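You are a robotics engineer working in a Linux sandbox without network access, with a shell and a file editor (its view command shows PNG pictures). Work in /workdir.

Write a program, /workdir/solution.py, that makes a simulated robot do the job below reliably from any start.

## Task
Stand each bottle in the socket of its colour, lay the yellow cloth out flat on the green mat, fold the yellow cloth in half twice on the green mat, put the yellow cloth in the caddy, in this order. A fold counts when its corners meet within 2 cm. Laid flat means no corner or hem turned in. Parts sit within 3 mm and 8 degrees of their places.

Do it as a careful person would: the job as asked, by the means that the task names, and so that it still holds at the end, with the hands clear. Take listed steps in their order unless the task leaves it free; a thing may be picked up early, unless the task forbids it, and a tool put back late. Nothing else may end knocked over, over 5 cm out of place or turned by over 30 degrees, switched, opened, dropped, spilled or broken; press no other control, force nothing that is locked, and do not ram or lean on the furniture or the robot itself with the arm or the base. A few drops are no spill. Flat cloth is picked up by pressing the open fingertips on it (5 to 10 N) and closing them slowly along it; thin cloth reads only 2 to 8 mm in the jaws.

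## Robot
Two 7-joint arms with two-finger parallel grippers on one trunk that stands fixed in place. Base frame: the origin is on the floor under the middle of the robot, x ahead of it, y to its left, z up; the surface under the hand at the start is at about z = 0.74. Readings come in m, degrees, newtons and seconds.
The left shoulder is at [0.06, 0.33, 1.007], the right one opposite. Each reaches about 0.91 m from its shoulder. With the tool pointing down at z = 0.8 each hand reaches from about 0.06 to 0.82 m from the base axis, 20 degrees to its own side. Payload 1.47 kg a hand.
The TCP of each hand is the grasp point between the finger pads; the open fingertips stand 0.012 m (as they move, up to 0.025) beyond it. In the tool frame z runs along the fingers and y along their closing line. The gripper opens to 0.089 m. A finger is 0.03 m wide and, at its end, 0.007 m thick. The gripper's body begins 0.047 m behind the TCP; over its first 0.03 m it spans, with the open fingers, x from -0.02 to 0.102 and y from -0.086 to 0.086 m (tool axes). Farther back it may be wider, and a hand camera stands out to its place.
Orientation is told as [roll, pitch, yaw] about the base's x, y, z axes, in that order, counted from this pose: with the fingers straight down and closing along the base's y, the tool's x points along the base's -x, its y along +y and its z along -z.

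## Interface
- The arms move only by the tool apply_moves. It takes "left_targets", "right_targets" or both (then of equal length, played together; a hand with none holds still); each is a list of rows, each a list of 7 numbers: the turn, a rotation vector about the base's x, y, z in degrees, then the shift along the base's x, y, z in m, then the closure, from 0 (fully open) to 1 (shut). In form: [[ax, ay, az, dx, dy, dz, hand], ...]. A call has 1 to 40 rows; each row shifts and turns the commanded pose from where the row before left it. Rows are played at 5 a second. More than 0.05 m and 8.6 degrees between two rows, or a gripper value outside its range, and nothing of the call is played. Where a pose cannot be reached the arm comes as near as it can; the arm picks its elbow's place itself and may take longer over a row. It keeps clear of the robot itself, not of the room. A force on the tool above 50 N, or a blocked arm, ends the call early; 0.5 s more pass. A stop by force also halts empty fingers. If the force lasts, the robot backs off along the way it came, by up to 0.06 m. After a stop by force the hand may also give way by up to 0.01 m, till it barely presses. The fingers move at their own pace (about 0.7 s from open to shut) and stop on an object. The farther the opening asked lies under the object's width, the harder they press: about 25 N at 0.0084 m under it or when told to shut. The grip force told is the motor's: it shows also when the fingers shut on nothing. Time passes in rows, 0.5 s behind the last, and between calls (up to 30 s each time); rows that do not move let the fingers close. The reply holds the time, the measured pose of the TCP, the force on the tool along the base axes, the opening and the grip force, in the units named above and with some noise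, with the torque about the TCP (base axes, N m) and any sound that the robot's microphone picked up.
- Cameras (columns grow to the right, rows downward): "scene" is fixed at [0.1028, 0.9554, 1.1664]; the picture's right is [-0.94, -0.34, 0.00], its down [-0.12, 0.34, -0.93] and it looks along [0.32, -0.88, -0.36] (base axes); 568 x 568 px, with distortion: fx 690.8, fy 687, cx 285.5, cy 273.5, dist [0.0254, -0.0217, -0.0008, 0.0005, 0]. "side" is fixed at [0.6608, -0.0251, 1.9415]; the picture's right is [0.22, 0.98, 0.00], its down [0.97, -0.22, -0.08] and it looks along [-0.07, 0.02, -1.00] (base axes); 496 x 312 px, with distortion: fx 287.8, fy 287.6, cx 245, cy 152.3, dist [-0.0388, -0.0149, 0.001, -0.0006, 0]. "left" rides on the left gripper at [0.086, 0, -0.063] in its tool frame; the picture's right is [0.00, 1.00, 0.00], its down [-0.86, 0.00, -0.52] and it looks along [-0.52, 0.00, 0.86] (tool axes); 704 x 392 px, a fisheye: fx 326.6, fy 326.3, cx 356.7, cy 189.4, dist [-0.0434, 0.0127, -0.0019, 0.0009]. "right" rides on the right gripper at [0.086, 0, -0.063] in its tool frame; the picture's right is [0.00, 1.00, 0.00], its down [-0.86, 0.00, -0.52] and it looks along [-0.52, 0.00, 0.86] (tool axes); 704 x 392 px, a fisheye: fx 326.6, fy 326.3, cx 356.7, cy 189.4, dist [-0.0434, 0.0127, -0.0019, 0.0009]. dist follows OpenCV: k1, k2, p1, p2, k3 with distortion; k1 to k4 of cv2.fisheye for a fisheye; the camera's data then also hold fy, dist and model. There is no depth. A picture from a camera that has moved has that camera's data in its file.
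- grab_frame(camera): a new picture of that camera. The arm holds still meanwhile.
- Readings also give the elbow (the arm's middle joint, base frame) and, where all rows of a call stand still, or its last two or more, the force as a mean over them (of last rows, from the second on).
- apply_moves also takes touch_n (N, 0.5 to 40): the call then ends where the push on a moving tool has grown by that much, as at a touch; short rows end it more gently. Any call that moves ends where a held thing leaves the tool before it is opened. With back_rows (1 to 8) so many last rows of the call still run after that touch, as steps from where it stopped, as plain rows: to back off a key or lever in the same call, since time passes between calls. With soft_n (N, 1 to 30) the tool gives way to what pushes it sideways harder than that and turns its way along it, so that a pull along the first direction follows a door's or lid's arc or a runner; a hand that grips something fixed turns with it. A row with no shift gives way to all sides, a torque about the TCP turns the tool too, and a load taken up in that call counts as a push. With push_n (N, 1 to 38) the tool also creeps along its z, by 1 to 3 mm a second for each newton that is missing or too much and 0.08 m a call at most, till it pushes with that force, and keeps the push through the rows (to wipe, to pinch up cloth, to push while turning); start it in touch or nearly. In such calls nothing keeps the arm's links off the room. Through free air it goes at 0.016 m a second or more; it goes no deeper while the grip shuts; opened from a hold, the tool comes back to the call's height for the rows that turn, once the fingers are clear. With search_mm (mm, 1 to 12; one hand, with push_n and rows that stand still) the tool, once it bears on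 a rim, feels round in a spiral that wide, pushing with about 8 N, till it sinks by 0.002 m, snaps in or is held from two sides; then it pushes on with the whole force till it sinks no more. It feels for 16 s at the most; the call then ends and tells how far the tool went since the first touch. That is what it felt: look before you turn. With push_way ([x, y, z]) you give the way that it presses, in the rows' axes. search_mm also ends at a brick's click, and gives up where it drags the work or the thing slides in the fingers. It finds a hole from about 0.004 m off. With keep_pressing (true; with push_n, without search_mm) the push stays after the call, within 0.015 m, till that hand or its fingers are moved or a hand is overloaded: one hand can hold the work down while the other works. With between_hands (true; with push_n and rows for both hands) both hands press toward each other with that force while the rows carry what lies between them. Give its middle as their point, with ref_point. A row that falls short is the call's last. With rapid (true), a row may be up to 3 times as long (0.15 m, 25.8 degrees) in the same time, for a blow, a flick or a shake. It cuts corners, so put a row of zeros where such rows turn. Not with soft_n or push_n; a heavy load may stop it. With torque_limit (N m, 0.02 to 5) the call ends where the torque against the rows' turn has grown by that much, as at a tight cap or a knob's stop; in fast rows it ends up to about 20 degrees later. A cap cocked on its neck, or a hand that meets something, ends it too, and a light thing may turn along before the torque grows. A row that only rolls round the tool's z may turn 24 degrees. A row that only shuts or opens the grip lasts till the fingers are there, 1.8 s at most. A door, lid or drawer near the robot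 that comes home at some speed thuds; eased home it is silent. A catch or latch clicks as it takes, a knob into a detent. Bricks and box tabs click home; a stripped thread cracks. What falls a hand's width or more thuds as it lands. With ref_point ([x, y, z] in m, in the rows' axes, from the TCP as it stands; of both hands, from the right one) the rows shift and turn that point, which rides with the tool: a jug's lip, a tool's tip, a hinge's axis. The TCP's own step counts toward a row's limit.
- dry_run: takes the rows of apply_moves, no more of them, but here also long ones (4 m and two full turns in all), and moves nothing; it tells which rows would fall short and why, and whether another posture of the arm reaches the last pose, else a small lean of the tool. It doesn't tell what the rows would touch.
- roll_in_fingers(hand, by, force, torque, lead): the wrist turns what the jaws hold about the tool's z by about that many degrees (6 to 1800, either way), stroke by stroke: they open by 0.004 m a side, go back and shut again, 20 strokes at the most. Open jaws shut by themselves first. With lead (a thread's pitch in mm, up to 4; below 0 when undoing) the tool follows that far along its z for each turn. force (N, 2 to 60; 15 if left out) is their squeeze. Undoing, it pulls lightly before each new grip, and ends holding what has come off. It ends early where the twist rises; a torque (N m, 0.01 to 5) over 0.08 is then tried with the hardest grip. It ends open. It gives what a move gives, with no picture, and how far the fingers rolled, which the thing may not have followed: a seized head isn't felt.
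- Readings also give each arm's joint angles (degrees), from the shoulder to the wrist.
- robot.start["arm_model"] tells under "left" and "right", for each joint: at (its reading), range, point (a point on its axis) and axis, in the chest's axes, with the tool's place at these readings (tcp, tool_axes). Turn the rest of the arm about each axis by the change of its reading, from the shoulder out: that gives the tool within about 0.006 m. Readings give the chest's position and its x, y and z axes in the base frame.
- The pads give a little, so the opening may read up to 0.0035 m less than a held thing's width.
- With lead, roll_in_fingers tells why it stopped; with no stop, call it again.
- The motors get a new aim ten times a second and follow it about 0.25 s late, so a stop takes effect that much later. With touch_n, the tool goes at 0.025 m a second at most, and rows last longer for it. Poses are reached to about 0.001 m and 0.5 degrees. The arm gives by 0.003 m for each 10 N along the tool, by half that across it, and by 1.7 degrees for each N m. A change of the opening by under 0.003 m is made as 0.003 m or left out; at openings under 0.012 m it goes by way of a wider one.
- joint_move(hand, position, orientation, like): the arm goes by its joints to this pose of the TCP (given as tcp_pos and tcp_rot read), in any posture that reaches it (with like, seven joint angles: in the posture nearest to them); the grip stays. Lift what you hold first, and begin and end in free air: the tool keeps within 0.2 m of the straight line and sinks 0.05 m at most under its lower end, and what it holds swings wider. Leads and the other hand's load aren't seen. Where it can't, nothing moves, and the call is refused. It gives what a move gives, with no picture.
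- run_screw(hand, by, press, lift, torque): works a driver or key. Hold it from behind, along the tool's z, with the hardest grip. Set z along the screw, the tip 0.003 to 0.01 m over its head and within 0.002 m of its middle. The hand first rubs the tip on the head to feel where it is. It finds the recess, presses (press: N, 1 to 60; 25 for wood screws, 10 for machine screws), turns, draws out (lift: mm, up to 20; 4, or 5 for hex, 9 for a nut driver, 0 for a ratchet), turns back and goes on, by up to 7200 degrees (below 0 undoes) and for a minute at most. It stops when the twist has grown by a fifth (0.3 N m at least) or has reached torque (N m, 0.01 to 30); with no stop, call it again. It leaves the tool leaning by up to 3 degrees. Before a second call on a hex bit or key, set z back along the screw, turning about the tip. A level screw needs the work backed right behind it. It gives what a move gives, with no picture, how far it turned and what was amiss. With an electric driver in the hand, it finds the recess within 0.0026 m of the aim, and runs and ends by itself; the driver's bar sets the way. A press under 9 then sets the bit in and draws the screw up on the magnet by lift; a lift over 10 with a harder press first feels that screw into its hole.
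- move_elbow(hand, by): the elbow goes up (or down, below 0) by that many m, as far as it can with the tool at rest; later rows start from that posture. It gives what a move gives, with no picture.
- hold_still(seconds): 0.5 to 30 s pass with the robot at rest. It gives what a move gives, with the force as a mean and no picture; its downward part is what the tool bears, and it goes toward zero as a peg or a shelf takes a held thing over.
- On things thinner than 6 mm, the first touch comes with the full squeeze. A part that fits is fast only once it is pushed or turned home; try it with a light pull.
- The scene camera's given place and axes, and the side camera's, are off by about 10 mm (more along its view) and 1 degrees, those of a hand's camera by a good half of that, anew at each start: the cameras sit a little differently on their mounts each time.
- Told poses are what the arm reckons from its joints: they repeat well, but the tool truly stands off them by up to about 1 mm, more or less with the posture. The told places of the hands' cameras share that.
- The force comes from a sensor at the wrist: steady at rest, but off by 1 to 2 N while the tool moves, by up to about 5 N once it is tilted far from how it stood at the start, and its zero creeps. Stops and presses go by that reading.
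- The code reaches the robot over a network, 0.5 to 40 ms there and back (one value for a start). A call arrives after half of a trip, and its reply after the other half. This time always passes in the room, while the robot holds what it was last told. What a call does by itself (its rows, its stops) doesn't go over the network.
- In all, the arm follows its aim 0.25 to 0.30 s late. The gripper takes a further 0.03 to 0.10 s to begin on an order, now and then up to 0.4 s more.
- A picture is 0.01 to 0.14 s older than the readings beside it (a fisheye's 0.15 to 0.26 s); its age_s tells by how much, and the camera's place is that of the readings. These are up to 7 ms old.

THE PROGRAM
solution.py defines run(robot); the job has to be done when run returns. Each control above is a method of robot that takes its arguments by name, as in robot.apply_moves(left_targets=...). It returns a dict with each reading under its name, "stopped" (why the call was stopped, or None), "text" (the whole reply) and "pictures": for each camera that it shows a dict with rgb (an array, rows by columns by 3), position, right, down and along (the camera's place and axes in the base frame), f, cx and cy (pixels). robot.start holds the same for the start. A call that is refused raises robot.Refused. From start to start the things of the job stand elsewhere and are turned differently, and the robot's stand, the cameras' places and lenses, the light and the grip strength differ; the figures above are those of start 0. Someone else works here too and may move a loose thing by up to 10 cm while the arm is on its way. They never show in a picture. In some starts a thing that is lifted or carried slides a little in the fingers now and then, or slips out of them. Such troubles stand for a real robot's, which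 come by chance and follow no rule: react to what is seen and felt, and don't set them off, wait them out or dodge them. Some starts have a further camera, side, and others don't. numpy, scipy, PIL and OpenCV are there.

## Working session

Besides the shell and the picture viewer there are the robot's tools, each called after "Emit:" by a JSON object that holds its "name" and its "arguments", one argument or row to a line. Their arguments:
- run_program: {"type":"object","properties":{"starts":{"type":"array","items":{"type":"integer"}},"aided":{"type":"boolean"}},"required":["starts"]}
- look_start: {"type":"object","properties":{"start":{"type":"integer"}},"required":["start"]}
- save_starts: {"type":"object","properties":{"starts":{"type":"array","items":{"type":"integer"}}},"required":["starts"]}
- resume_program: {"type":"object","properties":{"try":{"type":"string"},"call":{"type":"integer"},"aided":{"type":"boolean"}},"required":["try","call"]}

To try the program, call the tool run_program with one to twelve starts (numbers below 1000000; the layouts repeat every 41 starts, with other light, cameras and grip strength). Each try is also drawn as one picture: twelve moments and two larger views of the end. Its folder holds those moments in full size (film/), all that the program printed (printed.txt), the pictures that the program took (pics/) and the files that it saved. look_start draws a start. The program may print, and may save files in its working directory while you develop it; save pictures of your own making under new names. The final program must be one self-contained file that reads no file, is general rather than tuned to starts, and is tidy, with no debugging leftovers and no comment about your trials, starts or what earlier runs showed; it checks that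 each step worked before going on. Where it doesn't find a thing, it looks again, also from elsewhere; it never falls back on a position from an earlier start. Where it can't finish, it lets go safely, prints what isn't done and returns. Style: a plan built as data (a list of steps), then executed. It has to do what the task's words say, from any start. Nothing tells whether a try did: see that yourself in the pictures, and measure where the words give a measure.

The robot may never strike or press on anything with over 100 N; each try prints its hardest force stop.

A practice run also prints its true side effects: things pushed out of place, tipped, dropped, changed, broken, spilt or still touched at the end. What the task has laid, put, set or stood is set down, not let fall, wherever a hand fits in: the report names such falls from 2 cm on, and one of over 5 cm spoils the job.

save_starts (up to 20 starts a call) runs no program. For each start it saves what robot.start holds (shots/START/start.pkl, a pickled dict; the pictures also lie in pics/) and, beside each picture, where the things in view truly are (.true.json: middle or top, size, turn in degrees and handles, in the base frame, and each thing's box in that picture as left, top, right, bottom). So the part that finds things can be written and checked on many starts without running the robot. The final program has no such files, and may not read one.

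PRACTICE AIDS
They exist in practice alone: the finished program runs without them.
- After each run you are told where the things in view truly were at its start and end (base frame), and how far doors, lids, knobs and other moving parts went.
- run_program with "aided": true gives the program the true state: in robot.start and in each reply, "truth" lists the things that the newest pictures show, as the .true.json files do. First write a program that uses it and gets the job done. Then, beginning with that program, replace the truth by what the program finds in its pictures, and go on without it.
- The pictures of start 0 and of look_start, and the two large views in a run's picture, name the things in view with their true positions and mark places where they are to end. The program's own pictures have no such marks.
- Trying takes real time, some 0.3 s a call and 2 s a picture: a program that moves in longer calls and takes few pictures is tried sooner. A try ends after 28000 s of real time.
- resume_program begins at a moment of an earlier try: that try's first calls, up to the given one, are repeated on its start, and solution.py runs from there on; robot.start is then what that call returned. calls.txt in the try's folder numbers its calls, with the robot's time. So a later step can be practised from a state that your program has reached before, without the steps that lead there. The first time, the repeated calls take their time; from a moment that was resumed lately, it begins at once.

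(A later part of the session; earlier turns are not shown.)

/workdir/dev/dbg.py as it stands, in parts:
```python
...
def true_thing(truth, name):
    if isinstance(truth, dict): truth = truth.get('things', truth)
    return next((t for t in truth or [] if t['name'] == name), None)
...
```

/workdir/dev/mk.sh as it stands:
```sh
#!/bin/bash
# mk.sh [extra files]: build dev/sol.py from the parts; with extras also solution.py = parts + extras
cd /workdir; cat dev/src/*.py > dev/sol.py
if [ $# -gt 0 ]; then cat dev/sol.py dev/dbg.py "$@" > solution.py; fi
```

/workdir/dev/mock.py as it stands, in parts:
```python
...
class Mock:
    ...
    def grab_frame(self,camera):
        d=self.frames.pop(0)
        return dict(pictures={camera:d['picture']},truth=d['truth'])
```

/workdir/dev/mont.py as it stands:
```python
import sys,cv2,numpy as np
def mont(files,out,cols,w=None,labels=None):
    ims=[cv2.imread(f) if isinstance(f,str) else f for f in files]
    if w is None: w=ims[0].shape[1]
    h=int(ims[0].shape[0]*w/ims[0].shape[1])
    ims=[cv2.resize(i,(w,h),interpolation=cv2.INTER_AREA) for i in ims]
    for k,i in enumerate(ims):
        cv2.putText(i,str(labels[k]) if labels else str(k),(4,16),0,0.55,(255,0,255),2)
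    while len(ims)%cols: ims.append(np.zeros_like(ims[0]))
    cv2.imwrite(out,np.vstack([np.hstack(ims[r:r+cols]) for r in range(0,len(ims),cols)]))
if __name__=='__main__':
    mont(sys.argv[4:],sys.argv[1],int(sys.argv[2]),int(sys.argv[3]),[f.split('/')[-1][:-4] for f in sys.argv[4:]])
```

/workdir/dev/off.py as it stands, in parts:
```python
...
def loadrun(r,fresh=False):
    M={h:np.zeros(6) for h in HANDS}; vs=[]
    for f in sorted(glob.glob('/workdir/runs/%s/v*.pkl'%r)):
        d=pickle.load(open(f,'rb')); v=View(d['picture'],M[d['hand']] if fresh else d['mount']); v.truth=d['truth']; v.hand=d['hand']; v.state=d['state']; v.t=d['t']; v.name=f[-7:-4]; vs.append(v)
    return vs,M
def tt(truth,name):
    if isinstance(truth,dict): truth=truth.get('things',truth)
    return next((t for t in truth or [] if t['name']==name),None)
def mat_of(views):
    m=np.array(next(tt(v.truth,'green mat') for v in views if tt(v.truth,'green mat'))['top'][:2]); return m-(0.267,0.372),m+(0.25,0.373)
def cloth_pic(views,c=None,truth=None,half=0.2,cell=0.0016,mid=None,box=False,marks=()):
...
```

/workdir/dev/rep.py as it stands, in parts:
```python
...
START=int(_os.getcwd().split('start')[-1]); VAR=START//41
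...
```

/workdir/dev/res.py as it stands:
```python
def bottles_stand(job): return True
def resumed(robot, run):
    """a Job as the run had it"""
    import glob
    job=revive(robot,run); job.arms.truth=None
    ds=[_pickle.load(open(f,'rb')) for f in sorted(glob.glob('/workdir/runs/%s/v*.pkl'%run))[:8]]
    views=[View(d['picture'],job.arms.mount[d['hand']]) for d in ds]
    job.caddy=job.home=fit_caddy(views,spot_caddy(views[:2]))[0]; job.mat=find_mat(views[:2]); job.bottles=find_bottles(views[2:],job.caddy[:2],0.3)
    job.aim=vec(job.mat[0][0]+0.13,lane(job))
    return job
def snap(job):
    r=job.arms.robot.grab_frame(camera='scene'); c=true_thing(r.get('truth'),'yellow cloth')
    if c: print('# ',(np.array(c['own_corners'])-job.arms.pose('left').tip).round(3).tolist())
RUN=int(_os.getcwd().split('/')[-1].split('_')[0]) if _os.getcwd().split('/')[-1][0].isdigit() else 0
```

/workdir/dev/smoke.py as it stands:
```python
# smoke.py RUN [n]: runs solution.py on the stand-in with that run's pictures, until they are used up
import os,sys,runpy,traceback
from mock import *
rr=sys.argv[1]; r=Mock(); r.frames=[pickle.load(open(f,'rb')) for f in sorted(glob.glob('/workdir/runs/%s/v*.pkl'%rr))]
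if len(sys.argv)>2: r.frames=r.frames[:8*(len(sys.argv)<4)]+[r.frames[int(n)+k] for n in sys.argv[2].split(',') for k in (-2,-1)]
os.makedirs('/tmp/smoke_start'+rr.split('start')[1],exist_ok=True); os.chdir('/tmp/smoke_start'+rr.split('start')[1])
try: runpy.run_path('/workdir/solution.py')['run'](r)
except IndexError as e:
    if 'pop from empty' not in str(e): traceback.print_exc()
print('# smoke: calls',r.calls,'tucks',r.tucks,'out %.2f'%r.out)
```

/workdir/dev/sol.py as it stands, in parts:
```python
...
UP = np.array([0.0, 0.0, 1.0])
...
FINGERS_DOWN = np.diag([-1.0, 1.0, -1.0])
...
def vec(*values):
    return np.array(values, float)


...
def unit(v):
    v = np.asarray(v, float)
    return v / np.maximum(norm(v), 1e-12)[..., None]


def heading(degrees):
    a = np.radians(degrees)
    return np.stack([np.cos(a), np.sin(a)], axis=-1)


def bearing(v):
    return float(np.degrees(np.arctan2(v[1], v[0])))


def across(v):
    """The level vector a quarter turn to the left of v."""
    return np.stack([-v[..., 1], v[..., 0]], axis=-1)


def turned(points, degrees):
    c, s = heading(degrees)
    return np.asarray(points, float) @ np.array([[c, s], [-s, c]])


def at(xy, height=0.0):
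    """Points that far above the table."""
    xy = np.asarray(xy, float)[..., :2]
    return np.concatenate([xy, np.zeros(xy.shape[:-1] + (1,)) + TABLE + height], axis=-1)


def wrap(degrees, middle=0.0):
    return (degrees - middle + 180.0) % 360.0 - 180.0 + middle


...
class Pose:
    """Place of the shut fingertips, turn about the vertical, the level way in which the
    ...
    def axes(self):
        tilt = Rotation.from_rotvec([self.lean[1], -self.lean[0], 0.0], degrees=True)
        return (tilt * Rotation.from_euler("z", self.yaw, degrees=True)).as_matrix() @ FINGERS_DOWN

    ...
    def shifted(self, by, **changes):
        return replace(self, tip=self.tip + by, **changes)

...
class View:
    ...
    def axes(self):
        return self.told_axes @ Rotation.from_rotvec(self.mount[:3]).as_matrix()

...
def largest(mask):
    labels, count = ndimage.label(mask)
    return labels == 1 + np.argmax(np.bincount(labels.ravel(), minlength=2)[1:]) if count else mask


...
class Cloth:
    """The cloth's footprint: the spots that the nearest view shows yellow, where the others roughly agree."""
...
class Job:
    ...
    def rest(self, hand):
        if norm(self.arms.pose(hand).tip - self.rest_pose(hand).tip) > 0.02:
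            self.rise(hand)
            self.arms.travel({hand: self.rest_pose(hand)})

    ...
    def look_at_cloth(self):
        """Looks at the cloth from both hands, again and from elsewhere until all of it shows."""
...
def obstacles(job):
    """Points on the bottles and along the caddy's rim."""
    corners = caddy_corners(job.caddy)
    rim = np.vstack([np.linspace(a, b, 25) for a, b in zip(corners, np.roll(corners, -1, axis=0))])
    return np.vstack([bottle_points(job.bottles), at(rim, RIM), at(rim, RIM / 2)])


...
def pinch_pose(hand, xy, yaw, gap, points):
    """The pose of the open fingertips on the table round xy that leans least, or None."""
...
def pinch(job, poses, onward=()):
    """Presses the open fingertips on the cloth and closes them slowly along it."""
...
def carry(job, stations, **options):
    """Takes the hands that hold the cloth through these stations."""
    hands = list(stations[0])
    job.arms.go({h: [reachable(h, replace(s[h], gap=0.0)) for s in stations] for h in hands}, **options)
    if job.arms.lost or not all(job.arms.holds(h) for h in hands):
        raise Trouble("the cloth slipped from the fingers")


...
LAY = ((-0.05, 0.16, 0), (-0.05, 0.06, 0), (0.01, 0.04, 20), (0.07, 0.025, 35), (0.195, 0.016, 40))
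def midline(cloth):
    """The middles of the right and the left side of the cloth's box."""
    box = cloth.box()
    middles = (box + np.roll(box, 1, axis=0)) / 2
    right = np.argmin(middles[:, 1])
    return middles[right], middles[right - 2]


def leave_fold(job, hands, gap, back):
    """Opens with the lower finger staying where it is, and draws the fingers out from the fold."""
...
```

View /workdir/dev/m1.png

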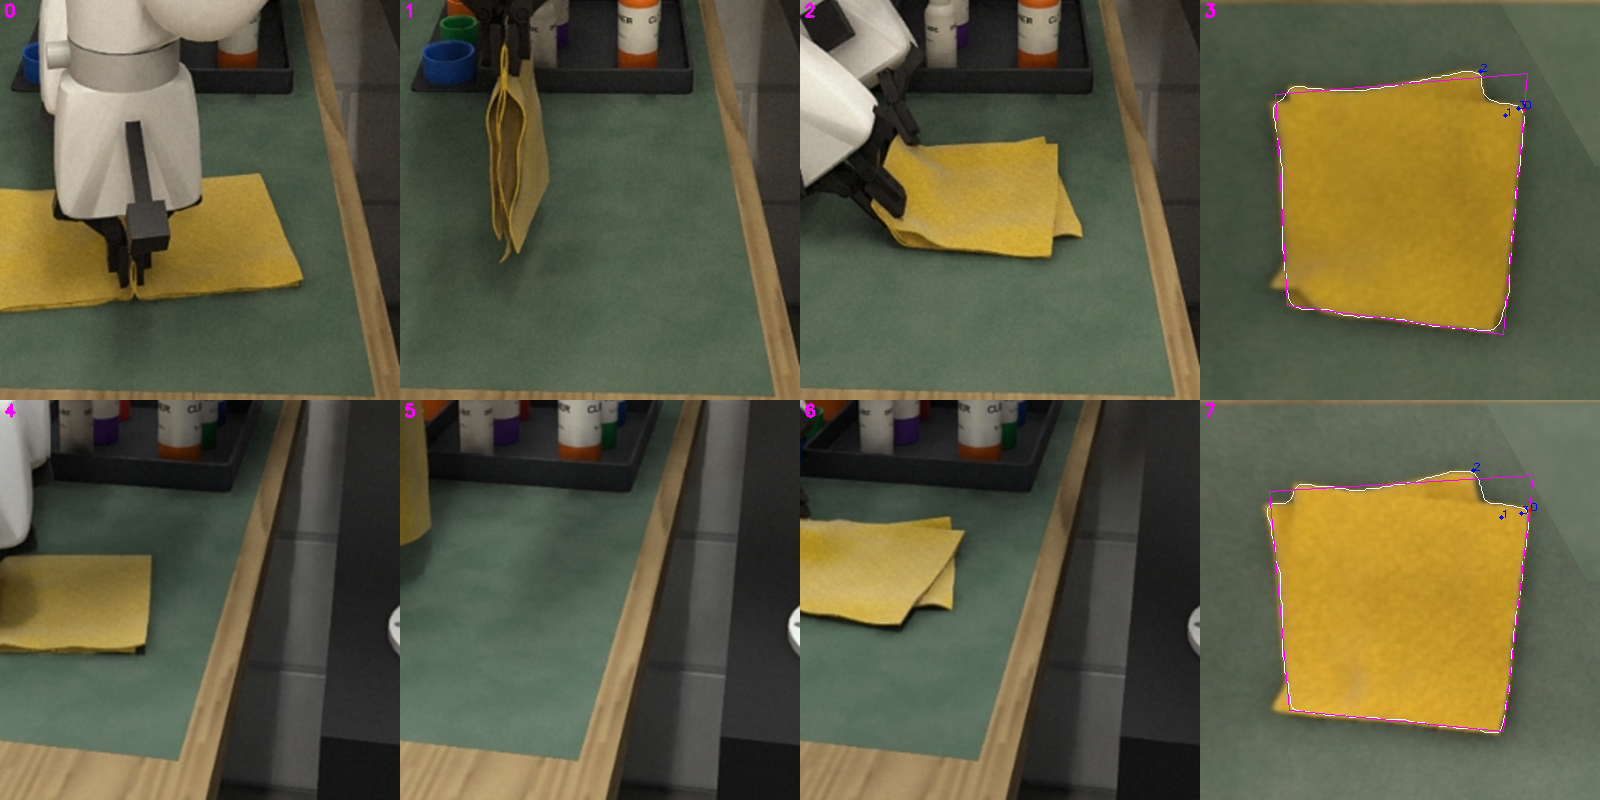

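```bash
cd /workdir/dev; cat > v3.py <<'E'
def snap(job,tag):
    r=job.arms.robot.grab_frame(camera='scene'); c=true_thing(r.get('truth'),'yellow cloth'); p=job.arms.pose('left')
    if c: print('# ',tag,'g%.1f'%(job.arms.gap('left')*1000),*[','.join('%d'%round(1000*x) for x in (*turned((k-p.tip)[:2],90-p.yaw),k[2]-p.tip[2])) for k in np.array(c['own_corners'])])
def run(robot):
    inset,gap,tilt=[(0.048,0.05,0),(0.022,0.05,35),(0.078,0.04,0),(0.048,0.05,0)][max(RUN-50,0)%4]
    job=resumed(robot,'045_start%d'%START); job.look_at_cloth(); LAST[0]='fold_second'
    right, left = midline(job.cloth); way=unit(left-right); out=-across(way)
    job.rest("right")
    pose = pinch_pose("left", (left + right) / 2+(0.078-inset)*out, bearing(way) + 90, gap, obstacles(job))
    pinch(job, {"left": pose}); snap(job,'pinch')
    carry(job, [{"left": pose.shifted(0.21 * UP, lean=tilt*out)}], step=0.02); snap(job,'hang')
    near, y = job.mat[0][0], job.mat[1][1] - 0.15
    stations=[(-0.06,0.21,0)]+[(-0.06,0.06,0)]+list(LAY[2:-1])+[(0.195+0.07*(tilt>0),0.016,40)]
    def st(x,height,lean):
        return {"left": Pose(at((near + x, y), height), 90.0+tilt*lean/40, vec(-lean, -tilt*(1-lean/40)))}
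    carry(job, [st(*s) for s in stations[:2]], step=0.02); snap(job,'edge')
    carry(job, [st(*s) for s in stations[2:]], step=0.02); snap(job,'laid')
    leave_fold(job, ["left"], 0.03, np.append(0.035*heading(tilt),0))
    job.look_at_cloth()
E
./mk.sh dev/rep.py dev/res.py dev/v3.py; python3 smoke.py 045_start83 14,16,16,16,16,16 x 2>&1 | tail -4 | cut -c1-200
```

```text
#  edge g2.0 122,106,-56 119,66,-59 106,76,-59 109,85,-56
#  laid g2.0 -133,106,-12 -136,66,-15 -149,76,-15 -146,85,-12
# look 4 fold_second A0.29 box 148 157 176 188 f19 |0.28 z 4 1 1 4 d 40 xy 40 t0
# smoke: calls 14 tucks 1 out 0.44
```

Emit:
{"name": "resume_program", "arguments": {
  "try": "runs/045_start83",
  "call": 75,
  "aided": true
}}

```text
start 83: the program ran to its end; ended at 184 s after 24 calls; force stops 0; side effects: none; picture: runs/050_start83/film.png
truly, at the start (base frame, m): bike wash bottle middle [0.368, -0.117, 0.803], turned -110.0 degrees; wet lube bottle middle [0.36, -0.039, 0.799], turned -97.0 degrees; chain cleaner bottle middle [0.37, 0.035, 0.798], turned -84.0 degrees; dry lube bottle middle [0.472, 0.037, 0.799], turned -70.0 degrees; frame polish bottle middle [0.465, -0.035, 0.794], turned -70.0 degrees; tyre sealant bottle middle [0.474, -0.115, 0.801], turned -70.0 degrees; yellow cloth middle [0.503, 0.299, 0.76], its own corners [[0.525, 0.154, 0.741], [0.514, 0.3, 0.741], [0.388, 0.401, 0.741], [0.598, 0.312, 0.741]], 30% lying open; green mat top [0.56, 0.125, 0.74], turned -90.0 degrees; caddy top [0.425, -0.041, 0.744], turned -90.0 degrees; folded red jersey middle [0.455, -0.375, 0.771], turned -89.0 degrees; care caddy middle [0.46, -0.075, 0.755], turned -90.0 degrees; folded red jersey middle [0.465, -0.37, 0.75],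 turned -91.0 degrees
truly, at the end (base frame, m): bike wash bottle middle [0.368, -0.117, 0.803], turned -110.0 degrees; wet lube bottle middle [0.36, -0.039, 0.799], turned -97.0 degrees; chain cleaner bottle middle [0.37, 0.035, 0.798], turned -84.0 degrees; dry lube bottle middle [0.472, 0.037, 0.799], turned -70.0 degrees; frame polish bottle middle [0.465, -0.035, 0.794], turned -70.0 degrees; tyre sealant bottle middle [0.474, -0.115, 0.801], turned -70.0 degrees; yellow cloth middle [0.42, 0.372, 0.744], its own corners [[0.342, 0.448, 0.75], [0.339, 0.434, 0.742], [0.331, 0.423, 0.741], [0.331, 0.43, 0.748]], 27% lying open; green mat top [0.56, 0.125, 0.74], turned -90.0 degrees; caddy top [0.425, -0.041, 0.744], turned -90.0 degrees; new bearing middle [0.588, 0.613, 0.762], turned -90.0 degrees; care caddy middle [0.46, -0.075, 0.755], turned -90.0 degrees; scrap tin middle [0.675, 0.575, 0.754], turned -90.0 degrees
# look 2 start A0.53 |0.50 z 8 8 9 1 t151
#  pinch g4.0 -150,96,7 144,92,7 148,94,7 -146,96,-1
#  hang g4.0 -19,72,-158 -2,60,-157 -5,51,-165 -22,60,-164
#  edge g4.0 -27,67,-159 -15,53,-161 -19,39,-168 -32,51,-166
#  laid g4.0 -148,98,-6 -149,85,-13 -158,74,-14 -157,81,-7
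# look 4 fold_second A0.28 box 151 160 169 175 f16 |0.27 z 10 2 1 8 d 29 xy 27 t183
```

Emit:
{"name": "resume_program", "arguments": {
  "try": "runs/045_start83",
  "call": 75,
  "aided": true
}}

```text
start 83: the program ran to its end; ended at 191 s after 24 calls; force stops 0; side effects: none; picture: runs/051_start83/film.png
truly, at the start (base frame, m): bike wash bottle middle [0.368, -0.117, 0.803], turned -110.0 degrees; wet lube bottle middle [0.36, -0.039, 0.799], turned -97.0 degrees; chain cleaner bottle middle [0.37, 0.035, 0.798], turned -84.0 degrees; dry lube bottle middle [0.472, 0.037, 0.799], turned -70.0 degrees; frame polish bottle middle [0.465, -0.035, 0.794], turned -70.0 degrees; tyre sealant bottle middle [0.474, -0.115, 0.801], turned -70.0 degrees; yellow cloth middle [0.503, 0.299, 0.76], its own corners [[0.525, 0.154, 0.741], [0.514, 0.3, 0.741], [0.388, 0.401, 0.741], [0.598, 0.312, 0.741]], 30% lying open; green mat top [0.56, 0.125, 0.74], turned -90.0 degrees; caddy top [0.425, -0.041, 0.744], turned -90.0 degrees; folded red jersey middle [0.455, -0.375, 0.771], turned -89.0 degrees; care caddy middle [0.46, -0.075, 0.755], turned -90.0 degrees; folded red jersey middle [0.465, -0.37, 0.75], turned -91.0 degrees
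truly, at the end (base frame, m): bike wash bottle middle [0.368, -0.117, 0.803], turned -110.0 degrees; wet lube bottle middle [0.36, -0.039, 0.799], turned -97.0 degrees; chain cleaner bottle middle [0.37, 0.035, 0.798], turned -84.0 degrees; dry lube bottle middle [0.472, 0.037, 0.799], turned -70.0 degrees; frame polish bottle middle [0.465, -0.035, 0.794], turned -70.0 degrees; tyre sealant bottle middle [0.474, -0.115, 0.801], turned -70.0 degrees; yellow cloth middle [0.475, 0.379, 0.743], its own corners [[0.384, 0.432, 0.752], [0.382, 0.423, 0.742], [0.375, 0.416, 0.741], [0.376, 0.417, 0.749]], 27% lying open; green mat top [0.56, 0.125, 0.74], turned -90.0 degrees; caddy top [0.425, -0.041, 0.744], turned -90.0 degrees; new bearing middle [0.588, 0.613, 0.762], turned -90.0 degrees; care caddy middle [0.46, -0.075, 0.755], turned -90.0 degrees; scrap tin middle [0.675, 0.575, 0.754], turned -90.0 degrees
# look 2 start A0.53 |0.50 z 8 8 9 1 t152
#  pinch g6.0 -157,116,7 149,116,6 153,118,7 -153,117,-1
#  hang g6.0 -18,27,-195 1,20,-192 3,16,-199 -13,23,-197
#  edge g4.0 -20,37,-194 1,24,-192 3,13,-197 -15,18,-196
#  laid g4.0 -96,169,-4 -102,163,-14 -112,161,-15 -111,162,-7
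# look 4 fold_second A0.28 box 155 161 166 169 f15 |0.27 z 12 2 1 9 d 21 xy 18 t190
```

Emit:
{"name": "resume_program", "arguments": {
  "try": "runs/045_start83",
  "call": 75,
  "aided": true
}}

```text
start 83: the program ran to its end; ended at 190 s after 24 calls; force stops 0; side effects: none; picture: runs/052_start83/film.png
truly, at the start (base frame, m): bike wash bottle middle [0.368, -0.117, 0.803], turned -110.0 degrees; wet lube bottle middle [0.36, -0.039, 0.799], turned -97.0 degrees; chain cleaner bottle middle [0.37, 0.035, 0.798], turned -84.0 degrees; dry lube bottle middle [0.472, 0.037, 0.799], turned -70.0 degrees; frame polish bottle middle [0.465, -0.035, 0.794], turned -70.0 degrees; tyre sealant bottle middle [0.474, -0.115, 0.801], turned -70.0 degrees; yellow cloth middle [0.503, 0.299, 0.76], its own corners [[0.525, 0.154, 0.741], [0.514, 0.3, 0.741], [0.388, 0.401, 0.741], [0.598, 0.312, 0.741]], 30% lying open; green mat top [0.56, 0.125, 0.74], turned -90.0 degrees; caddy top [0.425, -0.041, 0.744], turned -90.0 degrees; folded red jersey middle [0.455, -0.375, 0.771], turned -89.0 degrees; care caddy middle [0.46, -0.075, 0.755], turned -90.0 degrees; folded red jersey middle [0.465, -0.37, 0.75], turned -91.0 degrees
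truly, at the end (base frame, m): bike wash bottle middle [0.368, -0.117, 0.803], turned -110.0 degrees; wet lube bottle middle [0.36, -0.039, 0.799], turned -97.0 degrees; chain cleaner bottle middle [0.37, 0.035, 0.798], turned -84.0 degrees; dry lube bottle middle [0.472, 0.037, 0.799], turned -70.0 degrees; frame polish bottle middle [0.465, -0.035, 0.794], turned -70.0 degrees; tyre sealant bottle middle [0.474, -0.115, 0.801], turned -70.0 degrees; yellow cloth middle [0.417, 0.337, 0.748], its own corners [[0.334, 0.395, 0.751], [0.335, 0.395, 0.743], [0.314, 0.382, 0.759], [0.328, 0.362, 0.761]], 27% lying open; green mat top [0.56, 0.125, 0.74], turned -90.0 degrees; caddy top [0.425, -0.041, 0.744], turned -90.0 degrees; new bearing middle [0.588, 0.613, 0.762], turned -90.0 degrees; care caddy middle [0.46, -0.075, 0.755], turned -90.0 degrees; scrap tin middle [0.675, 0.575, 0.754], turned -90.0 degrees
# look 2 start A0.53 |0.50 z 8 8 9 1 t152
#  pinch g3.2 -147,71,7 142,66,6 148,67,7 -144,71,-1
#  hang g3.2 -31,40,-154 14,41,-153 -9,23,-182 -31,3,-163
#  edge g3.2 -39,40,-154 9,36,-157 -14,12,-184 -42,4,-161
#  laid g3.2 -155,47,-4 -153,47,-12 -174,34,4 -160,14,7
# look 4 fold_second A0.27 box 146 158 164 184 f13 |0.27 z 11 3 19 21 d 38 xy 34 t189
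```

```bash
cd /workdir/dev; cat > v3.py <<'E'
def snap(job,tag):
    r=job.arms.robot.grab_frame(camera='scene'); c=true_thing(r.get('truth'),'yellow cloth'); p=job.arms.pose('left')
    if c: print('# ',tag,'g%.1f'%(job.arms.gap('left')*1000),*[','.join('%d'%round(1000*x) for x in k-p.tip) for k in np.array(c['own_corners'])])
def swung(pose,lean):
    turn=Rotation.from_rotvec([0,lean,0],degrees=True)*Rotation.from_matrix(pose.axes@FINGERS_DOWN)
    along=turn.apply(-UP); l=unit(along[:2])*np.degrees(np.arccos(-along[2]))
    level=Rotation.from_rotvec([-l[1],l[0],0],degrees=True)*turn
    return replace(pose,lean=l,yaw=wrap(bearing(level.apply([1.,0,0])),pose.yaw))
def run(robot):
    inset,gap,tilt=0.018,0.062,38
    job=resumed(robot,'045_start%d'%START); job.look_at_cloth(); LAST[0]='fold_second'
    right, left = midline(job.cloth); way=unit(left-right); out=-across(way)
    job.rest("right")
    pose = pinch_pose("left", (left + right) / 2+(0.078-inset)*out, bearing(way) + 90, gap, obstacles(job))
    pinch(job, {"left": pose}); snap(job,'pinch')
    carry(job, [{"left": pose.shifted(0.22 * UP, lean=tilt*out)}], step=0.02)
    near, y = job.mat[0][0], job.mat[1][1] - 0.15
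    stations=[(-0.06,0.22,0)]+[(-0.06,0.06,0)]+list(LAY[2:-1])+[(0.25,0.02,35)]
    def st(x,height,lean):
        return {"left": swung(Pose(at((near + x, y), height), 90.0, vec(0, -tilt)),lean)}
    carry(job, [st(*s) for s in stations[:2]], step=0.02); snap(job,'edge')
    carry(job, [st(*s) for s in stations[2:]], step=0.02); snap(job,'laid'); print('#',job.arms.pose('left'))
    leave_fold(job, ["left"], 0.03, np.append(-0.035*unit(job.arms.pose('left').lean),0))
    job.look_at_cloth()
E
./mk.sh dev/rep.py dev/res.py dev/v3.py; python3 smoke.py 045_start83 14,16,16,16,16,16 x 2>&1 | tail -4 | cut -c1-200
```

```text
#  laid g2.0 -188,106,-16 -191,66,-19 -204,76,-19 -201,85,-16
# Pose(tip=array([0.543, 0.348, 0.76 ]), yaw=np.float64(102.39217998945664), lean=array([-29.4688, -40.141 ]), gap=0.0)
# look 4 fold_second A0.28 box 145 158 177 185 f19 |0.28 z 4 1 1 4 d 40 xy 40 t0
# smoke: calls 14 tucks 1 out 0.44
```

Emit:
{"name": "resume_program", "arguments": {
  "try": "runs/045_start83",
  "call": 75,
  "aided": true
}}

```text
start 83: the program ran to its end; ended at 185 s after 23 calls; force stops 0; side effects: none; picture: runs/053_start83/film.png
truly, at the start (base frame, m): bike wash bottle middle [0.368, -0.117, 0.803], turned -110.0 degrees; wet lube bottle middle [0.36, -0.039, 0.799], turned -97.0 degrees; chain cleaner bottle middle [0.37, 0.035, 0.798], turned -84.0 degrees; dry lube bottle middle [0.472, 0.037, 0.799], turned -70.0 degrees; frame polish bottle middle [0.465, -0.035, 0.794], turned -70.0 degrees; tyre sealant bottle middle [0.474, -0.115, 0.801], turned -70.0 degrees; yellow cloth middle [0.503, 0.299, 0.76], its own corners [[0.525, 0.154, 0.741], [0.514, 0.3, 0.741], [0.388, 0.401, 0.741], [0.598, 0.312, 0.741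]], 30% lying open; green mat top [0.56, 0.125, 0.74], turned -90.0 degrees; caddy top [0.425, -0.041, 0.744], turned -90.0 degrees; folded red jersey middle [0.455, -0.375, 0.771], turned -89.0 degrees; care caddy middle [0.46, -0.075, 0.755], turned -90.0 degrees; folded red jersey middle [0.465, -0.37, 0.75], turned -91.0 degrees
truly, at the end (base frame, m): bike wash bottle middle [0.368, -0.117, 0.803], turned -110.0 degrees; wet lube bottle middle [0.36, -0.039, 0.799], turned -97.0 degrees; chain cleaner bottle middle [0.37, 0.035, 0.798], turned -84.0 degrees; dry lube bottle middle [0.472, 0.037, 0.799], turned -70.0 degrees; frame polish bottle middle [0.465, -0.035, 0.794], turned -70.0 degrees; tyre sealant bottle middle [0.474, -0.115, 0.801], turned -70.0 degrees; yellow cloth middle [0.465, 0.36, 0.745], its own corners [[0.362, 0.374, 0.752], [0.365, 0.365, 0.741], [0.358, 0.37, 0.741], [0.361, 0.364, 0.747]], 26% lying open; green mat top [0.56, 0.125, 0.74], turned -90.0 degrees; caddy top [0.425, -0.041, 0.744], turned -90.0 degrees; new bearing middle [0.588, 0.613, 0.762], turned -90.0 degrees; care caddy middle [0.46, -0.075, 0.755], turned -90.0 degrees; scrap tin middle [0.675, 0.575, 0.754], turned -90.0 degrees
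# look 2 start A0.53 |0.50 z 8 8 9 1 t151
#  pinch g8.5 -117,-146,7 -111,147,6 -112,151,7 -117,-141,-1
#  edge g4.0 -17,16,-186 46,-8,-167 42,0,-182 -14,1,-185
#  laid g4.0 -180,26,-8 -177,17,-19 -184,22,-19 -181,16,-13
# Pose(tip=array([0.5422, 0.3477, 0.7604]), yaw=np.float64(102.21508931358494), lean=array([-29.5162, -40.1541]), gap=0.0)
# look 4 fold_second A0.26 box 152 153 162 167 f12 |0.26 z 12 1 1 7 d 15 xy 10 t184
```

Emit:
{"name": "resume_program", "arguments": {
  "try": "runs/045_start44",
  "call": 68,
  "aided": true
}}

```text
start 44: the program ran to its end; ended at 182 s after 22 calls; force stops 0; side effects: none; picture: runs/054_start44/film.png
truly, at the start (base frame, m): bike wash bottle middle [0.318, -0.117, 0.803], turned -110.0 degrees; wet lube bottle middle [0.31, -0.039, 0.799], turned -97.0 degrees; chain cleaner bottle middle [0.32, 0.035, 0.798], turned -84.0 degrees; dry lube bottle middle [0.422, 0.037, 0.799], turned -70.0 degrees; frame polish bottle middle [0.415, -0.035, 0.794], turned -70.0 degrees; tyre sealant bottle middle [0.424, -0.115, 0.801], turned -70.0 degrees; yellow cloth middle [0.466, 0.319, 0.761], its own corners [[0.502, 0.196, 0.743], [0.498, 0.315, 0.741], [0.348, 0.428, 0.741], [0.551, 0.316, 0.746]], 30% lying open; green mat top [0.51, 0.125, 0.74], turned -90.0 degrees; caddy top [0.375, -0.041, 0.744], turned -90.0 degrees; folded red jersey middle [0.405, -0.375, 0.771], turned -89.0 degrees; folded red jersey middle [0.415, -0.371, 0.75], turned -91.0 degrees; care caddy middle [0.41, -0.075, 0.755], turned -90.0 degrees
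truly, at the end (base frame, m): bike wash bottle middle [0.318, -0.117, 0.803], turned -110.0 degrees; wet lube bottle middle [0.31, -0.039, 0.799], turned -97.0 degrees; chain cleaner bottle middle [0.32, 0.035, 0.798], turned -84.0 degrees; dry lube bottle middle [0.422, 0.037, 0.799], turned -70.0 degrees; frame polish bottle middle [0.415, -0.035, 0.794], turned -70.0 degrees; tyre sealant bottle middle [0.424, -0.115, 0.801], turned -70.0 degrees; yellow cloth middle [0.409, 0.354, 0.744], its own corners [[0.31, 0.377, 0.748], [0.302, 0.378, 0.741], [0.299, 0.371, 0.741], [0.314, 0.321, 0.756]], 29% lying open; green mat top [0.51, 0.125, 0.74], turned -90.0 degrees; caddy top [0.375, -0.041, 0.744], turned -90.0 degrees; new bearing middle [0.538, 0.613, 0.762], turned -90.0 degrees; care caddy middle [0.41, -0.075, 0.755], turned -90.0 degrees; scrap tin middle [0.625, 0.575, 0.754], turned -90.0 degrees
# look 2 start A0.53 |0.53 z 8 9 9 1 t146
#  pinch g12.6 -118,-151,7 -116,145,7 -116,151,7 -120,-142,0
#  edge g11.5 -37,29,-141 11,25,-192 15,3,-201 -45,-50,-157
#  laid g11.8 -185,29,-12 -193,30,-19 -196,23,-19 -182,-28,-4
# Pose(tip=array([0.4946, 0.3485, 0.7598]), yaw=np.float64(102.05544181926287), lean=array([-29.678 , -39.9731]), gap=0.0)
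# look 4 fold_second A0.29 box 154 165 172 180 f19 |0.29 z 8 1 1 16 d 60 xy 58 t181
```

```bash
cd /workdir/dev; python3 - <<'E'
from off import *
ims=[]
for r in ('053_start83','054_start44'):
    fs=[f for f in sorted(glob.glob('/workdir/runs/%s/pics/*scene.png'%r)) if '/000' not in f]
    for f in fs:
        im=cv2.imread(f); h=cv2.cvtColor(im,cv2.COLOR_BGR2HSV); m=largest((abs(h[...,0].astype(int)-22)<5)&(h[...,1]>160)); y,x=np.array(np.nonzero(m)).mean(1).astype(int); x=np.clip(x,100,468); y=np.clip(y,100,468)
        ims.append(cv2.resize(im[y-100:y+100,x-100:x+100],(400,400),interpolation=cv2.INTER_CUBIC))
    vs,M=loadrun(r); c=Cloth(vs[-2:],mat_of(vs)); ims.append(cloth_pic(vs[-2:],c,truth=tt(vs[-1].truth,'yellow cloth'),box=True,half=0.14,cell=0.0007))
mont(ims,'m1.png',4)
E
grep -B1 '#  pinch' ../runs/05[0-4]*/log.txt | cut -c1-150
```

```text
../runs/050_start83/log.txt-   . n10 t164.0 r11 l[0.4565, 0.3108, 0.742] y180 l[1.0, -0.0] F[0.6, -1.0, 7.0] g4.0 b[0.3 1.3] p[0.3 1.3] 
../runs/050_start83/log.txt:#  pinch g4.0 -150,96,7 144,92,7 148,94,7 -146,96,-1
--
../runs/051_start83/log.txt-   . n10 t170.5 r30 l[0.4825, 0.3122, 0.7418] y180 l[0.0, 0.0] F[-0.7, -0.6, 8.9] g6.0 b[0.31 1.29] p[0.31 1.29] 
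../runs/051_start83/log.txt:#  pinch g6.0 -157,116,7 149,116,6 153,118,7 -153,117,-1
--
../runs/052_start83/log.txt-   . n8 t170.2 r25 l[0.427, 0.3118, 0.7418] y180 l[0.0, -0.0] F[-0.9, 0.2, 8.8] g3.2 b[0.28 1.3 ] p[0.28 1.3 ] 
../runs/052_start83/log.txt:#  pinch g3.2 -147,71,7 142,66,6 148,67,7 -144,71,-1
--
../runs/053_start83/log.txt-   . n13 t164.3 r13 l[0.4865, 0.3123, 0.7423] y180 l[0.0, 0.0] F[-0.8, 0.3, 8.8] g8.5 b[0.31 1.29] p[0.31 1.29] 
../runs/053_start83/log.txt:#  pinch g8.5 -117,-146,7 -111,147,6 -112,151,7 -117,-141,-1
--
../runs/054_start44/log.txt-   . n13 t159.8 r11 l[0.4406, 0.3116, 0.742] y180 l[0.0, 0.0] F[-0.6, 0.6, 6.8] g12.6 b[0.26 1.3 ] p[0.26 1.3 ] 
../runs/054_start44/log.txt:#  pinch g12.6 -118,-151,7 -116,145,7 -116,151,7 -120,-142,0
```

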